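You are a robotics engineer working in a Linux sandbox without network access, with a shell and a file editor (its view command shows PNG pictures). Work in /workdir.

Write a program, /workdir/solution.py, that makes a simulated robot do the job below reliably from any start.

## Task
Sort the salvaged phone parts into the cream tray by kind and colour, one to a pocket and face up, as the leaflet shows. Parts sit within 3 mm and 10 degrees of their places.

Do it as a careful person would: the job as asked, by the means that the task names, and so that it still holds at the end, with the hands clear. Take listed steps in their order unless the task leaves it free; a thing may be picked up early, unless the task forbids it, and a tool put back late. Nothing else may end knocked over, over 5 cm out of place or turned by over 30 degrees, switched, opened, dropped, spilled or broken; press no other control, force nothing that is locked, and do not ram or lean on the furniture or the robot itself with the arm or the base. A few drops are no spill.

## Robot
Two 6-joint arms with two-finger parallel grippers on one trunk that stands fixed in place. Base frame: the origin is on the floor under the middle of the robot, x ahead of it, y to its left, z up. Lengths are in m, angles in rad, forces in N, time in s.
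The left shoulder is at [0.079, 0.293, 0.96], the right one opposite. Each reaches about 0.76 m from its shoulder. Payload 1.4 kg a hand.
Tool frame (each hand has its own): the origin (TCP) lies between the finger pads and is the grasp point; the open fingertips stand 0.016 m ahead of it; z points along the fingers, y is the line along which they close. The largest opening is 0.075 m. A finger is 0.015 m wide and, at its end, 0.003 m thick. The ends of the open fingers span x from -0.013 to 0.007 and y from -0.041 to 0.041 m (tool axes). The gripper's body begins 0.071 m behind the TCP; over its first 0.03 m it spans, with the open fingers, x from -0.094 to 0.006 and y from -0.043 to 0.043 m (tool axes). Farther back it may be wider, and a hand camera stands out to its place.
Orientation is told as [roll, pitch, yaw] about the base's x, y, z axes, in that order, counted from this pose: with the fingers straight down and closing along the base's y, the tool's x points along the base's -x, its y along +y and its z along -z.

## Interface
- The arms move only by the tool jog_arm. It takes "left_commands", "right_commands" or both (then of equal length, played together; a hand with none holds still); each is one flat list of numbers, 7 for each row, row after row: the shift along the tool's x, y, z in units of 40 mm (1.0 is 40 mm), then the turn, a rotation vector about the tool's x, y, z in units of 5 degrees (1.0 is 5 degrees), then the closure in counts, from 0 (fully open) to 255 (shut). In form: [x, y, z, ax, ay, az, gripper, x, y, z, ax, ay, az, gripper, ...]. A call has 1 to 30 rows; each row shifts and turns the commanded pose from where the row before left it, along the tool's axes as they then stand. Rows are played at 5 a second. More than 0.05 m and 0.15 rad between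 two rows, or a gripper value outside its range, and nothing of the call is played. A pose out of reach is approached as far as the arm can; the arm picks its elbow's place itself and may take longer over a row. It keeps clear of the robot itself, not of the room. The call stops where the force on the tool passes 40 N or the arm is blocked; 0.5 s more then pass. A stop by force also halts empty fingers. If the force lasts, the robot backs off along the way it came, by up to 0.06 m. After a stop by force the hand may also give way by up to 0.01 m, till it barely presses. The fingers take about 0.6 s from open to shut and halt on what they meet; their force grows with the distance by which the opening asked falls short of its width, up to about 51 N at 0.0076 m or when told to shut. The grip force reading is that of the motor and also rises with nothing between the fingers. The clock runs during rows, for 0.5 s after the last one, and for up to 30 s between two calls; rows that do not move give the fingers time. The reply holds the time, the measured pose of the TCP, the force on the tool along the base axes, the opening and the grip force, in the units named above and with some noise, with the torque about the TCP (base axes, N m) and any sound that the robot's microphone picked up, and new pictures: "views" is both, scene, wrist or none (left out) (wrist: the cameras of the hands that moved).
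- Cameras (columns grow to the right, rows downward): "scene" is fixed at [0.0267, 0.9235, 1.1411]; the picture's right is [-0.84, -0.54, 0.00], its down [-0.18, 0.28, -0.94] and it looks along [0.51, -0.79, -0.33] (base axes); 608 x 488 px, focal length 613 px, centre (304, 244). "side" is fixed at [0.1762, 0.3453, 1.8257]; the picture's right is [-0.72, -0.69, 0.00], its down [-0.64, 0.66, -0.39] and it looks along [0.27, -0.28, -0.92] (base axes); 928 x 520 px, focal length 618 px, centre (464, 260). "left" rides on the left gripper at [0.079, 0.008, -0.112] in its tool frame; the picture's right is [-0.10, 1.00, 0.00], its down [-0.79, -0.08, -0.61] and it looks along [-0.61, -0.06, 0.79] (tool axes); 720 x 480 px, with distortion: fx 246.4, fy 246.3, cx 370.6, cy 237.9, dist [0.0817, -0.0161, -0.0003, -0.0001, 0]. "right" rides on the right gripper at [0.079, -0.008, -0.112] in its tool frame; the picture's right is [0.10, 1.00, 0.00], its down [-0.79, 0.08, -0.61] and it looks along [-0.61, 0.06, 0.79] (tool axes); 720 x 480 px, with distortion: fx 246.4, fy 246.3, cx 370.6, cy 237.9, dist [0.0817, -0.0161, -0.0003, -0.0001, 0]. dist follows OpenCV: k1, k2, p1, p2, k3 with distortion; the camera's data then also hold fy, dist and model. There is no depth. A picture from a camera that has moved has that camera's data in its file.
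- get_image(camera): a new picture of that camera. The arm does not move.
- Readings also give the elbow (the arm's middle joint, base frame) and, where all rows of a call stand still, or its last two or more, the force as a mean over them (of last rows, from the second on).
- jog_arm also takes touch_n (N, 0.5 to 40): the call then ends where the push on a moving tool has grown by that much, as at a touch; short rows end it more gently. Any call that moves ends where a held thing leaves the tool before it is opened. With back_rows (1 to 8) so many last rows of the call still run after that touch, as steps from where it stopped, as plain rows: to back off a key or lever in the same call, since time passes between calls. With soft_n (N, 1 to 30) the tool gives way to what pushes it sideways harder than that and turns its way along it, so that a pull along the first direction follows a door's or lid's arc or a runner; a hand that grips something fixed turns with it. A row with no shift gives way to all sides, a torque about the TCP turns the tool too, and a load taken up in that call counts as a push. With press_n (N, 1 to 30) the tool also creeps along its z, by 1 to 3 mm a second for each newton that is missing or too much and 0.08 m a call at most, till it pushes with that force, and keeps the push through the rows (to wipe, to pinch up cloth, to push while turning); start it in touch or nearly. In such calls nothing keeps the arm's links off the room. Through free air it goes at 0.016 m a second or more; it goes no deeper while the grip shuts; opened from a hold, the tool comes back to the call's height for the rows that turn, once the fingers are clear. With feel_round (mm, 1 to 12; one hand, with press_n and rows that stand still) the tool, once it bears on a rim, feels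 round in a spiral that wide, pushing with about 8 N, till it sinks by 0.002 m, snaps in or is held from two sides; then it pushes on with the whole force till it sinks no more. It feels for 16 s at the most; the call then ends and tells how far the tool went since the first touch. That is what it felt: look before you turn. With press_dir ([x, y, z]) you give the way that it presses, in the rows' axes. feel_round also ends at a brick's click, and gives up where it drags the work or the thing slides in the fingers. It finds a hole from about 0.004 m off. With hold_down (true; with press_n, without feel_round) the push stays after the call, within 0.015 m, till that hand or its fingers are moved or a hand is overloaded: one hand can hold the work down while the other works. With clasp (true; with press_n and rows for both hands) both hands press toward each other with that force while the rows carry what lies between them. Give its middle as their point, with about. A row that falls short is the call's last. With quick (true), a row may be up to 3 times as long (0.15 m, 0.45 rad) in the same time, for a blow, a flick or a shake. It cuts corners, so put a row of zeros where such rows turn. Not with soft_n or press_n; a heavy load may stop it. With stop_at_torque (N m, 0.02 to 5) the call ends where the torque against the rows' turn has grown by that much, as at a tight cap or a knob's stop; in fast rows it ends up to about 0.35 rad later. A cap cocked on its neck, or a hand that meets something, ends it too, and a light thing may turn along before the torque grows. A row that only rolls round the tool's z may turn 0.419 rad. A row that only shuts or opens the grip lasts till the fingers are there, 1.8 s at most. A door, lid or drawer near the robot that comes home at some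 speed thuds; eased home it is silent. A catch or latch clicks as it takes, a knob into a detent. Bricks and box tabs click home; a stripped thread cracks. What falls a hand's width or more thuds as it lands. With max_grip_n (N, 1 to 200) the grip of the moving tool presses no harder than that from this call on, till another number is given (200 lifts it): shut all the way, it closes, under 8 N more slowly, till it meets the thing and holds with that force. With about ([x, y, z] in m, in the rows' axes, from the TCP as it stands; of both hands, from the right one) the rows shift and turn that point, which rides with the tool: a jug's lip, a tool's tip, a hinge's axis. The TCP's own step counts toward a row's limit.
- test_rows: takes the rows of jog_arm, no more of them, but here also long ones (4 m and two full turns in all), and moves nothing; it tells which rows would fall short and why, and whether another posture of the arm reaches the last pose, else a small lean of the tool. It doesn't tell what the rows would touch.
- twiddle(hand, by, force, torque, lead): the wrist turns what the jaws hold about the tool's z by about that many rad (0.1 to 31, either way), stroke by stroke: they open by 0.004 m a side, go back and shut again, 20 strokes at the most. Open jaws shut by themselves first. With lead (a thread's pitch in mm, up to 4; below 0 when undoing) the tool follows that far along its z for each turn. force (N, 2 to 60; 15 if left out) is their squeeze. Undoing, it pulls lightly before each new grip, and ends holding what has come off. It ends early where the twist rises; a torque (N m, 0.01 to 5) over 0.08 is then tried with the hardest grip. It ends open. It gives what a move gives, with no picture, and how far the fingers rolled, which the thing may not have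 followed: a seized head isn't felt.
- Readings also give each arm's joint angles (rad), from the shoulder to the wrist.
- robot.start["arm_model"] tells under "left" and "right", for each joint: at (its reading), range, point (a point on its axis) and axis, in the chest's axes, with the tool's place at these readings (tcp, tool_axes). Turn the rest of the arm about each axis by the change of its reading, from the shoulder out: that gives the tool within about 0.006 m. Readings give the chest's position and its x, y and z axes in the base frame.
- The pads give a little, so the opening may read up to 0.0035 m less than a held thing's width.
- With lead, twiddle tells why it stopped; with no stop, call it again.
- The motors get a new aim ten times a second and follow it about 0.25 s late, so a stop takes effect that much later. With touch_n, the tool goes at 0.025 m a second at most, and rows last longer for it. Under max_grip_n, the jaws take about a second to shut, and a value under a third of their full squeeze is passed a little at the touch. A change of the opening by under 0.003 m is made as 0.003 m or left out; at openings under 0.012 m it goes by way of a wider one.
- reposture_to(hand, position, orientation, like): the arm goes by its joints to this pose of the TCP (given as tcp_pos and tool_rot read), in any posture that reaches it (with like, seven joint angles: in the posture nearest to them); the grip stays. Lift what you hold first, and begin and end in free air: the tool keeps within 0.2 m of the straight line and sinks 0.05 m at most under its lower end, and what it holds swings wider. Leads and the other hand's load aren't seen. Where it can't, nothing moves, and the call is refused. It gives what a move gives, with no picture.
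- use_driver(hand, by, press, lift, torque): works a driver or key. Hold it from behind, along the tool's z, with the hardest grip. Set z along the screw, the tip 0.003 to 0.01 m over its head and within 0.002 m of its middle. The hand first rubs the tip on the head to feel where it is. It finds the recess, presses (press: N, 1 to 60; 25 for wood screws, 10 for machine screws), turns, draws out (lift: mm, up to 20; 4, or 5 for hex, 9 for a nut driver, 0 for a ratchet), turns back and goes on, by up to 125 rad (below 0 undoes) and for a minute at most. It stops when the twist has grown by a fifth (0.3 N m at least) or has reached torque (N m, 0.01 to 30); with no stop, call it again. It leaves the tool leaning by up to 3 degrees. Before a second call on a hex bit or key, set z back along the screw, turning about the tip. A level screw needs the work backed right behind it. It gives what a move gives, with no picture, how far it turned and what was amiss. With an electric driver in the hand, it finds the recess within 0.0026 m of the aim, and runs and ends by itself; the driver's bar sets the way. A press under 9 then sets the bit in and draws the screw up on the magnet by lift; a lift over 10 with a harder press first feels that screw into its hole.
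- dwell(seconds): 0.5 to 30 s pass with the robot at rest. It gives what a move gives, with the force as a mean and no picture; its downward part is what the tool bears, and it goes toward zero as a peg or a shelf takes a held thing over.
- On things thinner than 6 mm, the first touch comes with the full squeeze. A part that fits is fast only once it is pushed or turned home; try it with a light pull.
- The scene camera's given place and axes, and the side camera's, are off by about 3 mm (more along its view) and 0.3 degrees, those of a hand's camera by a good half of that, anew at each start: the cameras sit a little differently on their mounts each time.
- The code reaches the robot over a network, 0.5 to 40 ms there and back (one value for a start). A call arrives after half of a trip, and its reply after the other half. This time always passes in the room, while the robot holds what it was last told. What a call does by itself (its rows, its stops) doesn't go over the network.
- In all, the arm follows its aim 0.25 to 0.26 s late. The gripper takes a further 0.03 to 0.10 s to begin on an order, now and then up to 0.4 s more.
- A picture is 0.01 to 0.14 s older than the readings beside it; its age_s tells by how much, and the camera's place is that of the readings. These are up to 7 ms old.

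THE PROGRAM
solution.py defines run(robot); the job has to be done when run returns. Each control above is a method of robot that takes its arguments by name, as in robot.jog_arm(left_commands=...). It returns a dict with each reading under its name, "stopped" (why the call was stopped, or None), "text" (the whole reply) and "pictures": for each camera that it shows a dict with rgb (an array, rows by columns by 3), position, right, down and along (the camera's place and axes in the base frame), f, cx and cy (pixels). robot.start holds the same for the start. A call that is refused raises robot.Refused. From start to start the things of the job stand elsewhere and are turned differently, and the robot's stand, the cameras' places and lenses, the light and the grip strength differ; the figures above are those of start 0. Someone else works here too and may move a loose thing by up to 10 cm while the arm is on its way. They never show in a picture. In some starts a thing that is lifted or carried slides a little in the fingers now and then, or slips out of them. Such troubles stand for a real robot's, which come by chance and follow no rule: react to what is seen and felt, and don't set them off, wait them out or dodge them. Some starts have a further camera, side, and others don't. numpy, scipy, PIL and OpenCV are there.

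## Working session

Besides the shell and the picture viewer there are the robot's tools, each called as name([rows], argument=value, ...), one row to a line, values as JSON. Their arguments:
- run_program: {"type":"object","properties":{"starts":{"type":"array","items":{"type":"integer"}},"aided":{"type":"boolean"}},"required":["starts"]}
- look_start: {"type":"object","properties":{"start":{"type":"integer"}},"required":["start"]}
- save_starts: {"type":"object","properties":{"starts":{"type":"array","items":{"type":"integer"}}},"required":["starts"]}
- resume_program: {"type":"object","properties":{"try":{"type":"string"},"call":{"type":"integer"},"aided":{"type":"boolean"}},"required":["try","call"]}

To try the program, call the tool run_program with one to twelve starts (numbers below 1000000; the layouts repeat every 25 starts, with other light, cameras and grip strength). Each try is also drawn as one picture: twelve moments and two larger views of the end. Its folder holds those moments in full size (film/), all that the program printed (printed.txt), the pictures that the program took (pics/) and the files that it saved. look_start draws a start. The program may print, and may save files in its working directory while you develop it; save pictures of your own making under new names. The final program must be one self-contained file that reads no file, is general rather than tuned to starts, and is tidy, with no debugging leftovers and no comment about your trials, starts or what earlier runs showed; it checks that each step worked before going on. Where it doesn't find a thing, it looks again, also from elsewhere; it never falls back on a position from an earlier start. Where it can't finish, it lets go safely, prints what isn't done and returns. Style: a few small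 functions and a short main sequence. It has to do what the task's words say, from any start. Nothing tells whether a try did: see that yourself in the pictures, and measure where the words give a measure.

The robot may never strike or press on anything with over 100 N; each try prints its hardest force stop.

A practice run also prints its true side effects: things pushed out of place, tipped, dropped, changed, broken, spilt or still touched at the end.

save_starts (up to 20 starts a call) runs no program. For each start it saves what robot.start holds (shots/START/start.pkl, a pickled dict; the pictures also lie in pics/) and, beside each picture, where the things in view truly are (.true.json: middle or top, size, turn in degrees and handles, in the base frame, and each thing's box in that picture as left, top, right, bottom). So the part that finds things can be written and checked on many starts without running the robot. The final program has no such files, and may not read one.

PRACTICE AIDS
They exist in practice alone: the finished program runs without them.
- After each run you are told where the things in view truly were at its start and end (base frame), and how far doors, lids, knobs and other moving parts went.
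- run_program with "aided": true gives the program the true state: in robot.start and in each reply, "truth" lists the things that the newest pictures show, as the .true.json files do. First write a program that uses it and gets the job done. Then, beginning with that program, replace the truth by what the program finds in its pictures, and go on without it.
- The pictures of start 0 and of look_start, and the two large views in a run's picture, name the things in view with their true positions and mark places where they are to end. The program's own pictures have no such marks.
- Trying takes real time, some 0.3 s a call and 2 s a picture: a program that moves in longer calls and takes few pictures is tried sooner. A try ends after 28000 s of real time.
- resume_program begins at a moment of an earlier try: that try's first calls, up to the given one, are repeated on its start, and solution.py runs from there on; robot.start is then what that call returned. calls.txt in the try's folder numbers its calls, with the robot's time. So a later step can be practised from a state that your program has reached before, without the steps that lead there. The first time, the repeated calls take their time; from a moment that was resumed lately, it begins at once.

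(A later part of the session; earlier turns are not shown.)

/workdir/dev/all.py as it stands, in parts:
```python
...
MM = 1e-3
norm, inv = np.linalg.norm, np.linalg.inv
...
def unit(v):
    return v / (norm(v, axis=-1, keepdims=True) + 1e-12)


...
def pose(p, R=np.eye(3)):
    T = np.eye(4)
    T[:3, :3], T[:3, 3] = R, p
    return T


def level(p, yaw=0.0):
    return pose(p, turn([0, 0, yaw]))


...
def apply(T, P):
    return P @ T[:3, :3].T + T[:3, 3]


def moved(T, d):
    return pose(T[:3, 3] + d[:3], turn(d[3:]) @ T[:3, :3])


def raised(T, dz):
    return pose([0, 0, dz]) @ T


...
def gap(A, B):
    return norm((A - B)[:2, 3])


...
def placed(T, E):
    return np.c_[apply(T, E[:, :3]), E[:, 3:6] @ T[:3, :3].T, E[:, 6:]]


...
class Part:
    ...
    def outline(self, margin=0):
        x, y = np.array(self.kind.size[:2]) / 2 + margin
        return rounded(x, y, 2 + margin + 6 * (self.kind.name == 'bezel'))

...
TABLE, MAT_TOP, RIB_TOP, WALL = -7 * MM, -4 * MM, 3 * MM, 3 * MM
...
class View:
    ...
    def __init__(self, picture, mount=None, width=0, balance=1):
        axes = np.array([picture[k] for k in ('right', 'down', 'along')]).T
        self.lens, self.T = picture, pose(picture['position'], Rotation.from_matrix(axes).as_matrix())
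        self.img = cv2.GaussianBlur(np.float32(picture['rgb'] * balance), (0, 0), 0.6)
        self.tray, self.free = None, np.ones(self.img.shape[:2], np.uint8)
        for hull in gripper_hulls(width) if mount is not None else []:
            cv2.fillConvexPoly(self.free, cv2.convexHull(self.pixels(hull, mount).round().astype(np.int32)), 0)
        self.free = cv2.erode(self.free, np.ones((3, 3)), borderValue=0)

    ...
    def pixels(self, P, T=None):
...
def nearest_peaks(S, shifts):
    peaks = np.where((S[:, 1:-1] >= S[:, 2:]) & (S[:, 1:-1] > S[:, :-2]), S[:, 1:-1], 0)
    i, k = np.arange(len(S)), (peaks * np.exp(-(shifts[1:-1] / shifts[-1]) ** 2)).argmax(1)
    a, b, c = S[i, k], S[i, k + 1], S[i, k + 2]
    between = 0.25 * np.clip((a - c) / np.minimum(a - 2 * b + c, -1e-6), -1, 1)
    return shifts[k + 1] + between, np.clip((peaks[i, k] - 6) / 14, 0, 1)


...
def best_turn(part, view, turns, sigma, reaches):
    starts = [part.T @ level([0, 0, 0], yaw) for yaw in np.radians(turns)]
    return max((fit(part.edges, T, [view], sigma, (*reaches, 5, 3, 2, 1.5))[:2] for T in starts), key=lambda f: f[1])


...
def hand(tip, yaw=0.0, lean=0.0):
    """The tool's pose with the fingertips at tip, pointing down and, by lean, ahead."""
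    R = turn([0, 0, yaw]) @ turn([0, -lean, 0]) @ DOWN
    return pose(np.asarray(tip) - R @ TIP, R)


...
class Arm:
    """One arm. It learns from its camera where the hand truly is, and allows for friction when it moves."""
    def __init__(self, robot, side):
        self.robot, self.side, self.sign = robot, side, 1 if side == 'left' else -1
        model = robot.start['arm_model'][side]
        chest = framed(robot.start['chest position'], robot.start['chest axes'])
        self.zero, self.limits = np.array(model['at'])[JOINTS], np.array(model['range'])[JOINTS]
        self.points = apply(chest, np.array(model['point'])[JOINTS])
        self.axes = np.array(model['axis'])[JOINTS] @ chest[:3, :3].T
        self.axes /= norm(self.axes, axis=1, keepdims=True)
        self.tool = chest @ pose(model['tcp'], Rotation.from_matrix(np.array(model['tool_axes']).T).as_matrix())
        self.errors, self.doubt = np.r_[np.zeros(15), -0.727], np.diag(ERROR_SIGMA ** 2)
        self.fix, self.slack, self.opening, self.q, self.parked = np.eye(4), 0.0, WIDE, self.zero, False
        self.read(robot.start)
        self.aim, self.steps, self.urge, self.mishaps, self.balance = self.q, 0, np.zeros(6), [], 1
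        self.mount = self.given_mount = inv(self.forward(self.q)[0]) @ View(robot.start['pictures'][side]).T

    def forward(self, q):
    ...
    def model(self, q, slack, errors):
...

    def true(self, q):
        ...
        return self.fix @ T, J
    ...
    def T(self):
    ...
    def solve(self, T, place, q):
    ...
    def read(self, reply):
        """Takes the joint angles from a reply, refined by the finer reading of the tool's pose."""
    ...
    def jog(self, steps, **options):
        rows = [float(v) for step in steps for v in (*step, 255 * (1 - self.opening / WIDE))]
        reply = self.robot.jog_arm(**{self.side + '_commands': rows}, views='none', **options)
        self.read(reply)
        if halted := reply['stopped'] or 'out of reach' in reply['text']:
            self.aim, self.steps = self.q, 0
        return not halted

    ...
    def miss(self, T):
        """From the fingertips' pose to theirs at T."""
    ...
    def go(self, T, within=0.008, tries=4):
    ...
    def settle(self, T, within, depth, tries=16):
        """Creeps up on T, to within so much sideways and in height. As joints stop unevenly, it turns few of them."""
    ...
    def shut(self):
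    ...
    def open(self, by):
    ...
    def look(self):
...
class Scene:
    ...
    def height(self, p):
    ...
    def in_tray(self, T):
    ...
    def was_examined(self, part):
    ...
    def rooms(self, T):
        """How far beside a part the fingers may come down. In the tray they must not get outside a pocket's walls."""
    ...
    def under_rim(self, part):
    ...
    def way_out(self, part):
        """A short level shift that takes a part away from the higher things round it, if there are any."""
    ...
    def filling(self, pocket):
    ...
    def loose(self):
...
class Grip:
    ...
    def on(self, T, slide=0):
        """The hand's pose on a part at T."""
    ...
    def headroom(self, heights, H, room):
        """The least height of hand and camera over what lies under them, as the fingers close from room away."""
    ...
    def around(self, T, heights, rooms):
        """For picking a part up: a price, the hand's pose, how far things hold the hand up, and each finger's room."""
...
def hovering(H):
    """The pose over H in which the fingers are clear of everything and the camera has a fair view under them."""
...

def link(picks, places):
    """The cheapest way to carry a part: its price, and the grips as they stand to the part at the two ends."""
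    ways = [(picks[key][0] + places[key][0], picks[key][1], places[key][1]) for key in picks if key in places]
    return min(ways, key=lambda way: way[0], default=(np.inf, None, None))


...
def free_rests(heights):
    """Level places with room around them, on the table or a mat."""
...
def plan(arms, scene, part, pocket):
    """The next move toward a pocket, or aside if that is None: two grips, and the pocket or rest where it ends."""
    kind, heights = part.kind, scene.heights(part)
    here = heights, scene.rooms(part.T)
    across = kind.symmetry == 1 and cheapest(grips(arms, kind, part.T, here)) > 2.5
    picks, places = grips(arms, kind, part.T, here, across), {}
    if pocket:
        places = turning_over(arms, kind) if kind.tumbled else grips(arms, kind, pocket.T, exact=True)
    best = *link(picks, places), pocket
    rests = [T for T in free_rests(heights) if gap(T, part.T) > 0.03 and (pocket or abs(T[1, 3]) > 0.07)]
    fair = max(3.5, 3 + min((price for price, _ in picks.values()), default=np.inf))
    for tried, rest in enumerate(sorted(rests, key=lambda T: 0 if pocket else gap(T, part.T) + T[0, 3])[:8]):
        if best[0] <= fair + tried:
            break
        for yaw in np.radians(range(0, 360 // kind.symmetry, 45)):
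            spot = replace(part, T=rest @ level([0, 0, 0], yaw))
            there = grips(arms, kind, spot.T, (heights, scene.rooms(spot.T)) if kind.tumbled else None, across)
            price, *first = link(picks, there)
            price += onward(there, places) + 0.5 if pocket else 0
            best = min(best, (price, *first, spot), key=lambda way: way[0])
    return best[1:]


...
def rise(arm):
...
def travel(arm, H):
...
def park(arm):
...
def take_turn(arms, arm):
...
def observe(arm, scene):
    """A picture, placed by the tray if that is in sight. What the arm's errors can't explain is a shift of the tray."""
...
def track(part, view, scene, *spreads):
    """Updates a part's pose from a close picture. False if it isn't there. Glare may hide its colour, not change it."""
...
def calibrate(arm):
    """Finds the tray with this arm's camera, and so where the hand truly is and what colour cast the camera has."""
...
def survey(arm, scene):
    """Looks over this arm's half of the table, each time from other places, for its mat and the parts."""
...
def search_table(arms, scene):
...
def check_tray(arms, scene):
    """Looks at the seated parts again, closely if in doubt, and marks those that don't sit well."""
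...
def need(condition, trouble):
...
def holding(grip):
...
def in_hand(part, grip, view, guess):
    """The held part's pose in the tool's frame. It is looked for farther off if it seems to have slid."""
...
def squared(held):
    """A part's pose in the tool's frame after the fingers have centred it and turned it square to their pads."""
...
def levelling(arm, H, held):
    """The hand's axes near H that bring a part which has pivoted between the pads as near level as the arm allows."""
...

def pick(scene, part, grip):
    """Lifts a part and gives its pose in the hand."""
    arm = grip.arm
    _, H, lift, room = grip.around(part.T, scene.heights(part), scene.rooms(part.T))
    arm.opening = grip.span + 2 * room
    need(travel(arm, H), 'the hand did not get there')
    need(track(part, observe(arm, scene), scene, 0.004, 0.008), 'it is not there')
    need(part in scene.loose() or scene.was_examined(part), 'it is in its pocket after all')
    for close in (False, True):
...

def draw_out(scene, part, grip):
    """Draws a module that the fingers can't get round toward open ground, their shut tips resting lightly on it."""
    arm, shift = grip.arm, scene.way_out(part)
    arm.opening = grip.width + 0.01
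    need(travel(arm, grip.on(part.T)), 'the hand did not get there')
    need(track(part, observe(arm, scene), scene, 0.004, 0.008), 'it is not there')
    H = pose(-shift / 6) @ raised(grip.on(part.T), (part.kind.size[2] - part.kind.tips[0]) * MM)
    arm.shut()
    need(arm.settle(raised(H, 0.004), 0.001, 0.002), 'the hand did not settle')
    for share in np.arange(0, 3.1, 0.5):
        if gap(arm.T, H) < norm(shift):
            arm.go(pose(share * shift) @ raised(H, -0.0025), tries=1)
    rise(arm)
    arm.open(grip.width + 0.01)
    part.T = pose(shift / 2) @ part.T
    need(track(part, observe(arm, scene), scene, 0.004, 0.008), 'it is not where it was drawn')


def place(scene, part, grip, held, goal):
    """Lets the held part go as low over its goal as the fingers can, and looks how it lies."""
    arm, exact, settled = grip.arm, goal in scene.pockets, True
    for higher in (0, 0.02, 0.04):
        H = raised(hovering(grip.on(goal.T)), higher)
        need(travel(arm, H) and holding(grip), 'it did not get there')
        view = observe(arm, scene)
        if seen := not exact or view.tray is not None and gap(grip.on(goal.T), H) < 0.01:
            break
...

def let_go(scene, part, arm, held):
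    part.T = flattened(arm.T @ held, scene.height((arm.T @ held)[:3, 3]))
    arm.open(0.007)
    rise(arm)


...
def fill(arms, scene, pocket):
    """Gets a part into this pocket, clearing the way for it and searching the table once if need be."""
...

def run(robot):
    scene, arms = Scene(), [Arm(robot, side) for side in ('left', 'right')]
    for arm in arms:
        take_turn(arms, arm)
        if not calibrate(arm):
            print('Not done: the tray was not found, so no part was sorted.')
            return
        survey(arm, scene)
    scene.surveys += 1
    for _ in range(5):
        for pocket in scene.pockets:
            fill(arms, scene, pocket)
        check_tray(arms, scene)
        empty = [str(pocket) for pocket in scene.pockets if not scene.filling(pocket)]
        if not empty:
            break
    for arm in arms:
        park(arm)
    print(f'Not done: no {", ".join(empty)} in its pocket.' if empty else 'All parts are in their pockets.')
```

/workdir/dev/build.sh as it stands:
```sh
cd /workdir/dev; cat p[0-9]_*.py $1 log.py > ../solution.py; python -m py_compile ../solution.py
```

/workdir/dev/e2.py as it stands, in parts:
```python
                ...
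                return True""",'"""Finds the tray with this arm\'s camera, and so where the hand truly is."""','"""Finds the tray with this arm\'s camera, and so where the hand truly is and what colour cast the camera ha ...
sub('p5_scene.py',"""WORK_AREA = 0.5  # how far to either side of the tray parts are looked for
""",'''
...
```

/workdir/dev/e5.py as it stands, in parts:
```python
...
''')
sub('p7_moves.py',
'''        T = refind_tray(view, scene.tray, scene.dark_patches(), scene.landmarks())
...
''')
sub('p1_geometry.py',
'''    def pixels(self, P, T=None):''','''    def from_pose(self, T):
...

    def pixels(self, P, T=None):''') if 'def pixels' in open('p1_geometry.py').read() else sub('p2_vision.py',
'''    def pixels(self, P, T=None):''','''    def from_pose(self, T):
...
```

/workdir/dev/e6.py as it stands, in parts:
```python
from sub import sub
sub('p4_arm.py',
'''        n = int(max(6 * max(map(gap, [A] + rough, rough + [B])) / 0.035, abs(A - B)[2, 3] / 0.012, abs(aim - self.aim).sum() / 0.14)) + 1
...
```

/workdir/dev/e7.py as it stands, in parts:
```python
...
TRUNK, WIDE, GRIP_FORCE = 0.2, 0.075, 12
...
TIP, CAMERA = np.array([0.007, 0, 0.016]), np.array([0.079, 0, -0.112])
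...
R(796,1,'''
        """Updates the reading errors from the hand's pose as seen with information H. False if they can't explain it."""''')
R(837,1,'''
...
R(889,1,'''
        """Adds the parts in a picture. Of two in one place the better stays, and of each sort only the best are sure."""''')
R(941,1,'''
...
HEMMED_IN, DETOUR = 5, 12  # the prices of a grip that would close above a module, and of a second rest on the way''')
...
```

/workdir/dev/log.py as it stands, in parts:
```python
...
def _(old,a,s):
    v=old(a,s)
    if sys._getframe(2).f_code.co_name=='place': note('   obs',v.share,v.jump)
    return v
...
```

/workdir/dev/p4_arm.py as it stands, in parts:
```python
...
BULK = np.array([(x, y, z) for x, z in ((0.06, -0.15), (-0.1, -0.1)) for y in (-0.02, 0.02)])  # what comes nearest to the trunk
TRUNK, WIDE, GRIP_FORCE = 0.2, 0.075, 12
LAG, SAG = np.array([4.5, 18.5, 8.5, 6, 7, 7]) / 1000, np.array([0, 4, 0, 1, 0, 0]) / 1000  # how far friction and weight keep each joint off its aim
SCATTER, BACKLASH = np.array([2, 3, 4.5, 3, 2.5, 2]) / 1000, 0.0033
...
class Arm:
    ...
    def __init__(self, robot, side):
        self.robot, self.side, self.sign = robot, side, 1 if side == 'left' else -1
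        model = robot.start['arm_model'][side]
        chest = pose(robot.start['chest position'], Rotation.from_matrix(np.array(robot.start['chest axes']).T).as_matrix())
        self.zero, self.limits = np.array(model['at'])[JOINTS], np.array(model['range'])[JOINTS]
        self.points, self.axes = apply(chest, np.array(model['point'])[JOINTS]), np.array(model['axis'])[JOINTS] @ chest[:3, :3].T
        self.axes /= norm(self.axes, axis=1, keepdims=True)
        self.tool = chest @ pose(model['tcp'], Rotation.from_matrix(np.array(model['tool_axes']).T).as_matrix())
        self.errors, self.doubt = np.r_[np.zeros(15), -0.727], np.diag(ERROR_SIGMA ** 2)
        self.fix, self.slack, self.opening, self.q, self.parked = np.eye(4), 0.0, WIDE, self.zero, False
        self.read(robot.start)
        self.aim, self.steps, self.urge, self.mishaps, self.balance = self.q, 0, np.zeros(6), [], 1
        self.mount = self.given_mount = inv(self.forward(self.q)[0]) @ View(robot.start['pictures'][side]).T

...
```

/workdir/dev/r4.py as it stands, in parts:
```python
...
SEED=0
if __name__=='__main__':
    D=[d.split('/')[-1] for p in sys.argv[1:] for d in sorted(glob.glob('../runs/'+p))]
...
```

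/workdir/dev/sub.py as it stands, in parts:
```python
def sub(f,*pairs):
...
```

```bash
cd /workdir/dev; cat > e8.py <<'EOF'
from sub import sub
def doc(head,text):
    ind=' '*(len(head)-len(head.lstrip())+4)
    return head+'\n',head+'\n'+ind+'"""'+text+'"""\n'
s=open('all.py').read()
old_pick=s[s.index('def pick(scene'):s.index('def draw_out(')]
old_place=s[s.index('def place(scene'):s.index('def let_go(')]
old_run=s[s.index('def run(robot'):]
sub('all.py',
"""Updates the reading errors from the hand's pose as seen with information H. False if they can't explain it.""",
"""Updates the reading errors from the hand's pose, seen with information H. False if they can't explain it.""",
"Of two in one place the better stays, and of each sort only the best are sure.","Of two in one place the better stays; of each sort only the best are sure.",
'''def level(p, yaw=0.0):
''','''def framed(p, axes):
    """The pose at p with these x, y and z axes, made exactly square."""
    return pose(p, Rotation.from_matrix(np.array(axes).T).as_matrix())


def level(p, yaw=0.0):
''',
'''        axes = np.array([picture[k] for k in ('right', 'down', 'along')]).T
        self.lens, self.T = picture, pose(picture['position'], Rotation.from_matrix(axes).as_matrix())
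''','''        self.lens, self.T = picture, framed(picture['position'], [picture[k] for k in ('right', 'down', 'along')])
''',
'''chest @ pose(model['tcp'], Rotation.from_matrix(np.array(model['tool_axes']).T).as_matrix())''','''chest @ framed(model['tcp'], model['tool_axes'])''',
'''    fair = max(3.5, 3 + min((price for price, _ in picks.values()), default=np.inf))''','''    fair = max(3.5, 3 + cheapest(picks))''',
'''def link(picks, places):''','''def cheapest(options):
    return min((price for price, _ in options.values()), default=np.inf)


def link(picks, places):''',
'''def draw_out(scene, part, grip):''','''def hemmed_in(scene, part, grip):
    """Whether a module lies so close to higher things that the fingers can't get down beside it."""
    if not part.kind.tall or not scene.way_out(part).any():
        return False
    return grip.around(part.T, scene.heights(part), scene.rooms(part.T))[0] > HEMMED_IN


def draw_out(scene, part, grip):''',
'''        rows = [float(v) for step in steps for v in (*step, 255 * (1 - self.opening / WIDE))]
        reply = self.robot.jog_arm(**{self.side + '_commands': rows}, views='none', **options)
        self.read(reply)
        if halted := reply['stopped'] or 'out of reach' in reply['text']:
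''','''        """Plays these rows with the present opening. False if the arm was halted."""
        rows = [float(v) for step in steps for v in (*step, 255 * (1 - self.opening / WIDE))]
        try:
            reply = self.robot.jog_arm(**{self.side + '_commands': rows}, views='none', **options)
            self.read(reply)
            halted = reply['stopped'] or 'out of reach' in reply['text']
        except self.robot.Refused:
            halted = True
        if halted:
''',
old_pick,'''def find_under_hand(scene, part, grip, H):
    """Takes the hand over the pose H and finds the part in its picture."""
    need(travel(grip.arm, H), 'the hand did not get there')
    need(track(part, observe(grip.arm, scene), scene, 0.004, 0.008), 'it is not there')


def straddle(scene, part, grip, room):
    """Lowers the open fingers on both sides of a part, with a last look on the way."""
    arm = grip.arm
    for close in (False, True):
        if close and unit(apply(arm.T, CAMERA) - part.T[:3, 3]) @ part.T[:3, 2] > 0.45:
            track(part, observe(arm, scene), scene, 0.002)
        error = part.T[2, 3] - scene.height(part.T[:3, 3])
        if abs(error) < 0.004 and part.T[2, 2] > 0.997 and not scene.in_tray(part.T):
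            part.T, arm.fix = raised(part.T, -error), raised(arm.fix, -error)
        _, H, lift, _ = grip.around(part.T, scene.heights(part), [room])
        above, within = (0.003 * (lift > 0), 0.0003 + room / 4) if close else (0.01, 0.003)
        need(arm.settle(raised(H, lift + above), within, 0.001 + above / 5), 'the hand did not settle')
    for _ in range(3 * (lift > 0)):
        arm.go(raised(H, lift - 0.002 * (not part.kind.tall)), tries=1)
        if arm.miss(H)[2] + lift > -0.001:
            break


def pick(scene, part, grip):
    """Lifts a part and gives its pose in the hand."""
    arm = grip.arm
    _, H, _, room = grip.around(part.T, scene.heights(part), scene.rooms(part.T))
    arm.opening = grip.span + 2 * room
    find_under_hand(scene, part, grip, H)
    need(part in scene.loose() or scene.was_examined(part), 'it is in its pocket after all')
    straddle(scene, part, grip, room)
    held = squared(inv(arm.T) @ part.T)
    arm.shut()
    need(holding(grip), 'the fingers missed it')
    part.trust, part.perched = 0, False
    if scene.under_rim(part):
        need(arm.go(pose(scene.way_out(part)) @ raised(arm.T, 0.002)), 'it slipped')
    need(rise(arm), 'it slipped')
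    return held


''' + old_pick[old_pick.index('def hemmed_in'):] if 'def hemmed_in' in old_pick else None) if False else None
EOF
python - <<'EOF'
import re
src=open('/workdir/dev/e8.py').read()
src=src.replace("""''' + old_pick[old_pick.index('def hemmed_in'):] if 'def hemmed_in' in old_pick else None) if False else None""","""''',
'''    need(travel(arm, grip.on(part.T)), 'the hand did not get there')
    need(track(part, observe(arm, scene), scene, 0.004, 0.008), 'it is not there')
''','''    find_under_hand(scene, part, grip, grip.on(part.T))
''',
old_place,'''def bring_over(scene, part, grip, goal):
    \"\"\"Carries the held part over its goal, and gives a picture that shows the goal is still there.\"\"\"
    arm, exact = grip.arm, goal in scene.pockets
    for higher in (0, 0.02, 0.04):
        H = raised(hovering(grip.on(goal.T)), higher)
        need(travel(arm, H) and holding(grip), 'it did not get there')
        view = observe(arm, scene)
        if not exact:
            need(any(gap(T, goal.T) < MM for T in free_rests(scene.heights(part))), 'its place has been taken')
        if not exact or view.tray is not None and gap(grip.on(goal.T), H) < 0.01:
            return view
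    raise Failed('the tray is not seen')


def lower(scene, part, grip, held, goal, R):
    \"\"\"Brings the held part as low over its goal as the fingers can, with the hand's axes at R.\"\"\"
    arm, exact, settled = grip.arm, goal in scene.pockets, True
    for attempt in range(6):
        above, within = 0.005 * (attempt == 0), 0.0009 + 0.0001 * attempt if exact else 0.005
        H = pose(goal.T[:3, 3] - R @ held[:3, 3], R)
        heights = np.maximum(scene.heights(part), WALL if exact else TABLE)
        lowest = apply(H @ held, np.c_[part.outline() * MM, np.zeros(24)])[:, 2].min() - goal.T[2, 3]
        H = raised(H, max(0.0025 - grip.headroom(heights, H, 0.004), 0.002 - lowest))
        if norm(arm.miss(H)[:2]) < within and abs(arm.miss(H)[2]) < (0.002 if exact else 0.003):
            return
        need(settled, 'the hand did not settle')
        settled = arm.settle(raised(H, above), 0.6 * within + above / 5, 0.0012 + above / 5)
        need(holding(grip), 'it slipped')
        if exact:
            observe(arm, scene)
    raise Failed('the hand did not settle')


def place(scene, part, grip, held, goal):
    \"\"\"Sets the held part down at its goal, allowing for how it sits in the hand, and looks how it lies.\"\"\"
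    arm = grip.arm
    held = in_hand(part, grip, bring_over(scene, part, grip, goal), held)
    R = levelling(arm, grip.on(goal.T), held)
    if R[:, 2] @ arm.T[:3, 2] < 0.995:
        need(travel(arm, pose(goal.T[:3, 3] - R @ held[:3, 3], R)), 'it did not get there')
    lower(scene, part, grip, held, goal, R)
    let_go(scene, part, arm, held)
    need(track(part, observe(arm, scene), scene, 0.004), 'it is not where it was put')


''',
old_run,'''def get_bearings(arms, scene):
    \"\"\"Has each arm find the tray and look over its half of the table. False if the tray is not found.\"\"\"
    for arm in arms:
        take_turn(arms, arm)
        if not calibrate(arm):
            return False
        survey(arm, scene)
    scene.surveys += 1
    return True


def sort_parts(arms, scene):
    \"\"\"Fills the pockets and checks them, again if need be. Gives the names of the parts that are still wanting.\"\"\"
    for _ in range(5):
        for pocket in scene.pockets:
            fill(arms, scene, pocket)
        check_tray(arms, scene)
        wanting = [str(pocket) for pocket in scene.pockets if not scene.filling(pocket)]
        if not wanting:
            break
    return wanting


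def run(robot):
    scene, arms = Scene(), [Arm(robot, side) for side in ('left', 'right')]
    if not get_bearings(arms, scene):
        print('Not done: the tray was not found, so no part was sorted.')
    elif wanting := sort_parts(arms, scene):
        print(f'Not done: no {", ".join(wanting)} in its pocket.')
    else:
        print('All parts are in their pockets.')
    for arm in arms:
        park(arm)
''',
'\\nLABELS = ','\\n# ---------------------------------------------------------------- finding the tray\\n\\nLABELS = ',
'def carry(arms','# ---------------------------------------------------------------- the job\\n\\ndef carry(arms',
*doc('def moved(T, d):','T after a shift and a turn about its own origin. diff gives such a change between two poses.'),
*doc('def placed(T, E):','An edge model at the pose T.'),
*doc('class Kind:','A kind of part as it looks with one side up, and how to take it.'),
*doc('def nearest_peaks(S, shifts):','For each edge profile, the shift to a strong peak near its middle, and a weight by its strength.'),
*doc('def best_turn(part, view, turns, sigma, reaches):','The best fit of a part, tried at each of these turns in degrees.'),
*doc('    def pixels(self, P, T=None):','Where points appear in the picture.'),
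*doc('    def forward(self, q):',\"The tool's pose as read at the joint angles q, and its Jacobian.\"),
*doc('    def model(self, q, slack, errors):',\"The hand's pose at the readings q, given the play and the reading errors.\"),
*doc('    def true(self, q):',\"The best guess of the hand's pose: the model, corrected by the last picture.\"),
*doc('    def solve(self, T, place, q):','The joint angles near q at which the function place gives T, or None.'),
*doc('    def look(self):','A picture from this hand, placed by the readings.'),
*doc('class Scene:','The tray, the mats and the parts, as last seen.'),
*doc('    def filling(self, pocket):','The part that lies rightly in this pocket, or None.'),
*doc('class Grip:','A way to hold a part.'),
*doc('def rise(arm):','Lifts the hand clear of the things on the table.'),
*doc('def take_turn(arms, arm):','Gets the other arm out of the way.'),
*doc('def search_table(arms, scene):','Finds all loose parts anew.'),
'''class Failed(Exception):
    pass''','''class Failed(Exception):
    \"\"\"A step of a move did not work.\"\"\"''',
)""")
open('/workdir/dev/e8.py','w').write(src)
EOF
cat sub.py; python e7.py >/dev/null; python e8.py && python -m py_compile all.py && awk 'length>120 {print NR": "$0}' all.py; grep -n "^# ----\|^def hemmed\|^def draw_out\|^def pick" all.py; wc -l all.py
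```

```text
def sub(f,*pairs):
    s=open('/workdir/dev/'+f).read()
    for a,b in zip(pairs[::2],pairs[1::2]):
        assert s.count(a)==1,(f,s.count(a),a)
        s=s.replace(a,b)
    open('/workdir/dev/'+f,'w').write(s)
22:# ---------------------------------------------------------------- geometry
117:# ---------------------------------------------------------------- the things on the table (sizes in mm)
268:# ---------------------------------------------------------------- pictures
410:# ---------------------------------------------------------------- finding things
600:# ---------------------------------------------------------------- finding the tray
658:# ---------------------------------------------------------------- arms
916:# ---------------------------------------------------------------- what is known of the table
1076:# ---------------------------------------------------------------- choosing grips
1220:# ---------------------------------------------------------------- looking
1390:# ---------------------------------------------------------------- moving parts
1454:def pick(scene, part, grip):
1472:def hemmed_in(scene, part, grip):
1479:def draw_out(scene, part, grip):
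1572:# ---------------------------------------------------------------- the job
1663 all.py
```

```bash
cd /workdir/dev; python - <<'E'
s=open('all.py').read();H='# ---------------------------------------------------------------- '
cuts=[0]+[s.index('\n\n'+H+n) for n in ('pictures','finding the tray','arms','what is known','choosing grips','looking')]+[len(s)]
for f,a,b in zip(('p1_geometry','p2_vision','p3_tray','p4_arm','p5_scene','p6_plan','p7_moves'),cuts,cuts[1:]): open(f+'.py','w').write(s[a:b])
E
cat p[0-9]_*.py | cmp - all.py; cat > r8.py <<'E'
from lib import *
from multiprocessing import Pool
class Check(Replay):
    def __getattr__(s,name):
        def call(**k):
            n,k0,_=s.log[s.i];assert n==name and k.keys()==k0.keys(),(s.i,n,name)
            for a in k:
                if 'commands' in a: assert len(k[a])==len(k0[a]) and abs(np.array(k[a])-k0[a]).max()<2e-3,(s.i,a)
            s.i+=1;return s.reply(s.i-1)
        return call
def one(d):
    r=Check(d);t=time.time()
    try: run(r);print(d,'same to',r.i,'of',len(r.log),round(time.time()-t))
    except AssertionError as e: print(d,'DIVERGED',e)
if __name__=='__main__':
    with Pool(2) as P: P.map(one,sys.argv[1:],1)
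E
OMP_NUM_THREADS=1 timeout 570 python r8.py 044_start141 044_start139 044_start135 044_start136
```

```text
Trouble with a blue board: the fingers missed it.
Trouble with a red holder: it is not there.
Trouble with a yellow holder: it is not there.
Trouble with a module: the fingers missed it.
All parts are in their pockets.
044_start141 same to 744 of 744 232
Trouble with a module: it is not there.
All parts are in their pockets.
044_start135 same to 845 of 845 246
Trouble with a green board: it slipped.
Trouble with a yellow holder: it slipped.
Trouble with a module: it is not there.
All parts are in their pockets.
044_start139 same to 817 of 817 376
Trouble with a blue board: it is not there.
Trouble with a module: the fingers missed it.
Trouble with a bezel: the hand did not settle.
Trouble with a module: the hand did not settle.
All parts are in their pockets.
044_start136 same to 762 of 762 154
```

```bash
cd /workdir/dev; python - <<'E'
from sub import sub
sub('p4_arm.py',"np.r_[np.zeros(15), -0.727]","np.r_[np.zeros(15), -WORK_HEIGHT]",
"TRUNK, WIDE, GRIP_FORCE = 0.2, 0.075, 12\n","TRUNK, WIDE, GRIP_FORCE, WORK_HEIGHT = 0.2, 0.075, 12, 0.727\n")
sub('log.py',"co_name=='place'","co_name in ('place','bring_over','lower')")
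E
mkdir -p bak/v17; cp p[0-9]_*.py log.py bak/v17/; sh build.sh
```

```text
(no output)
```

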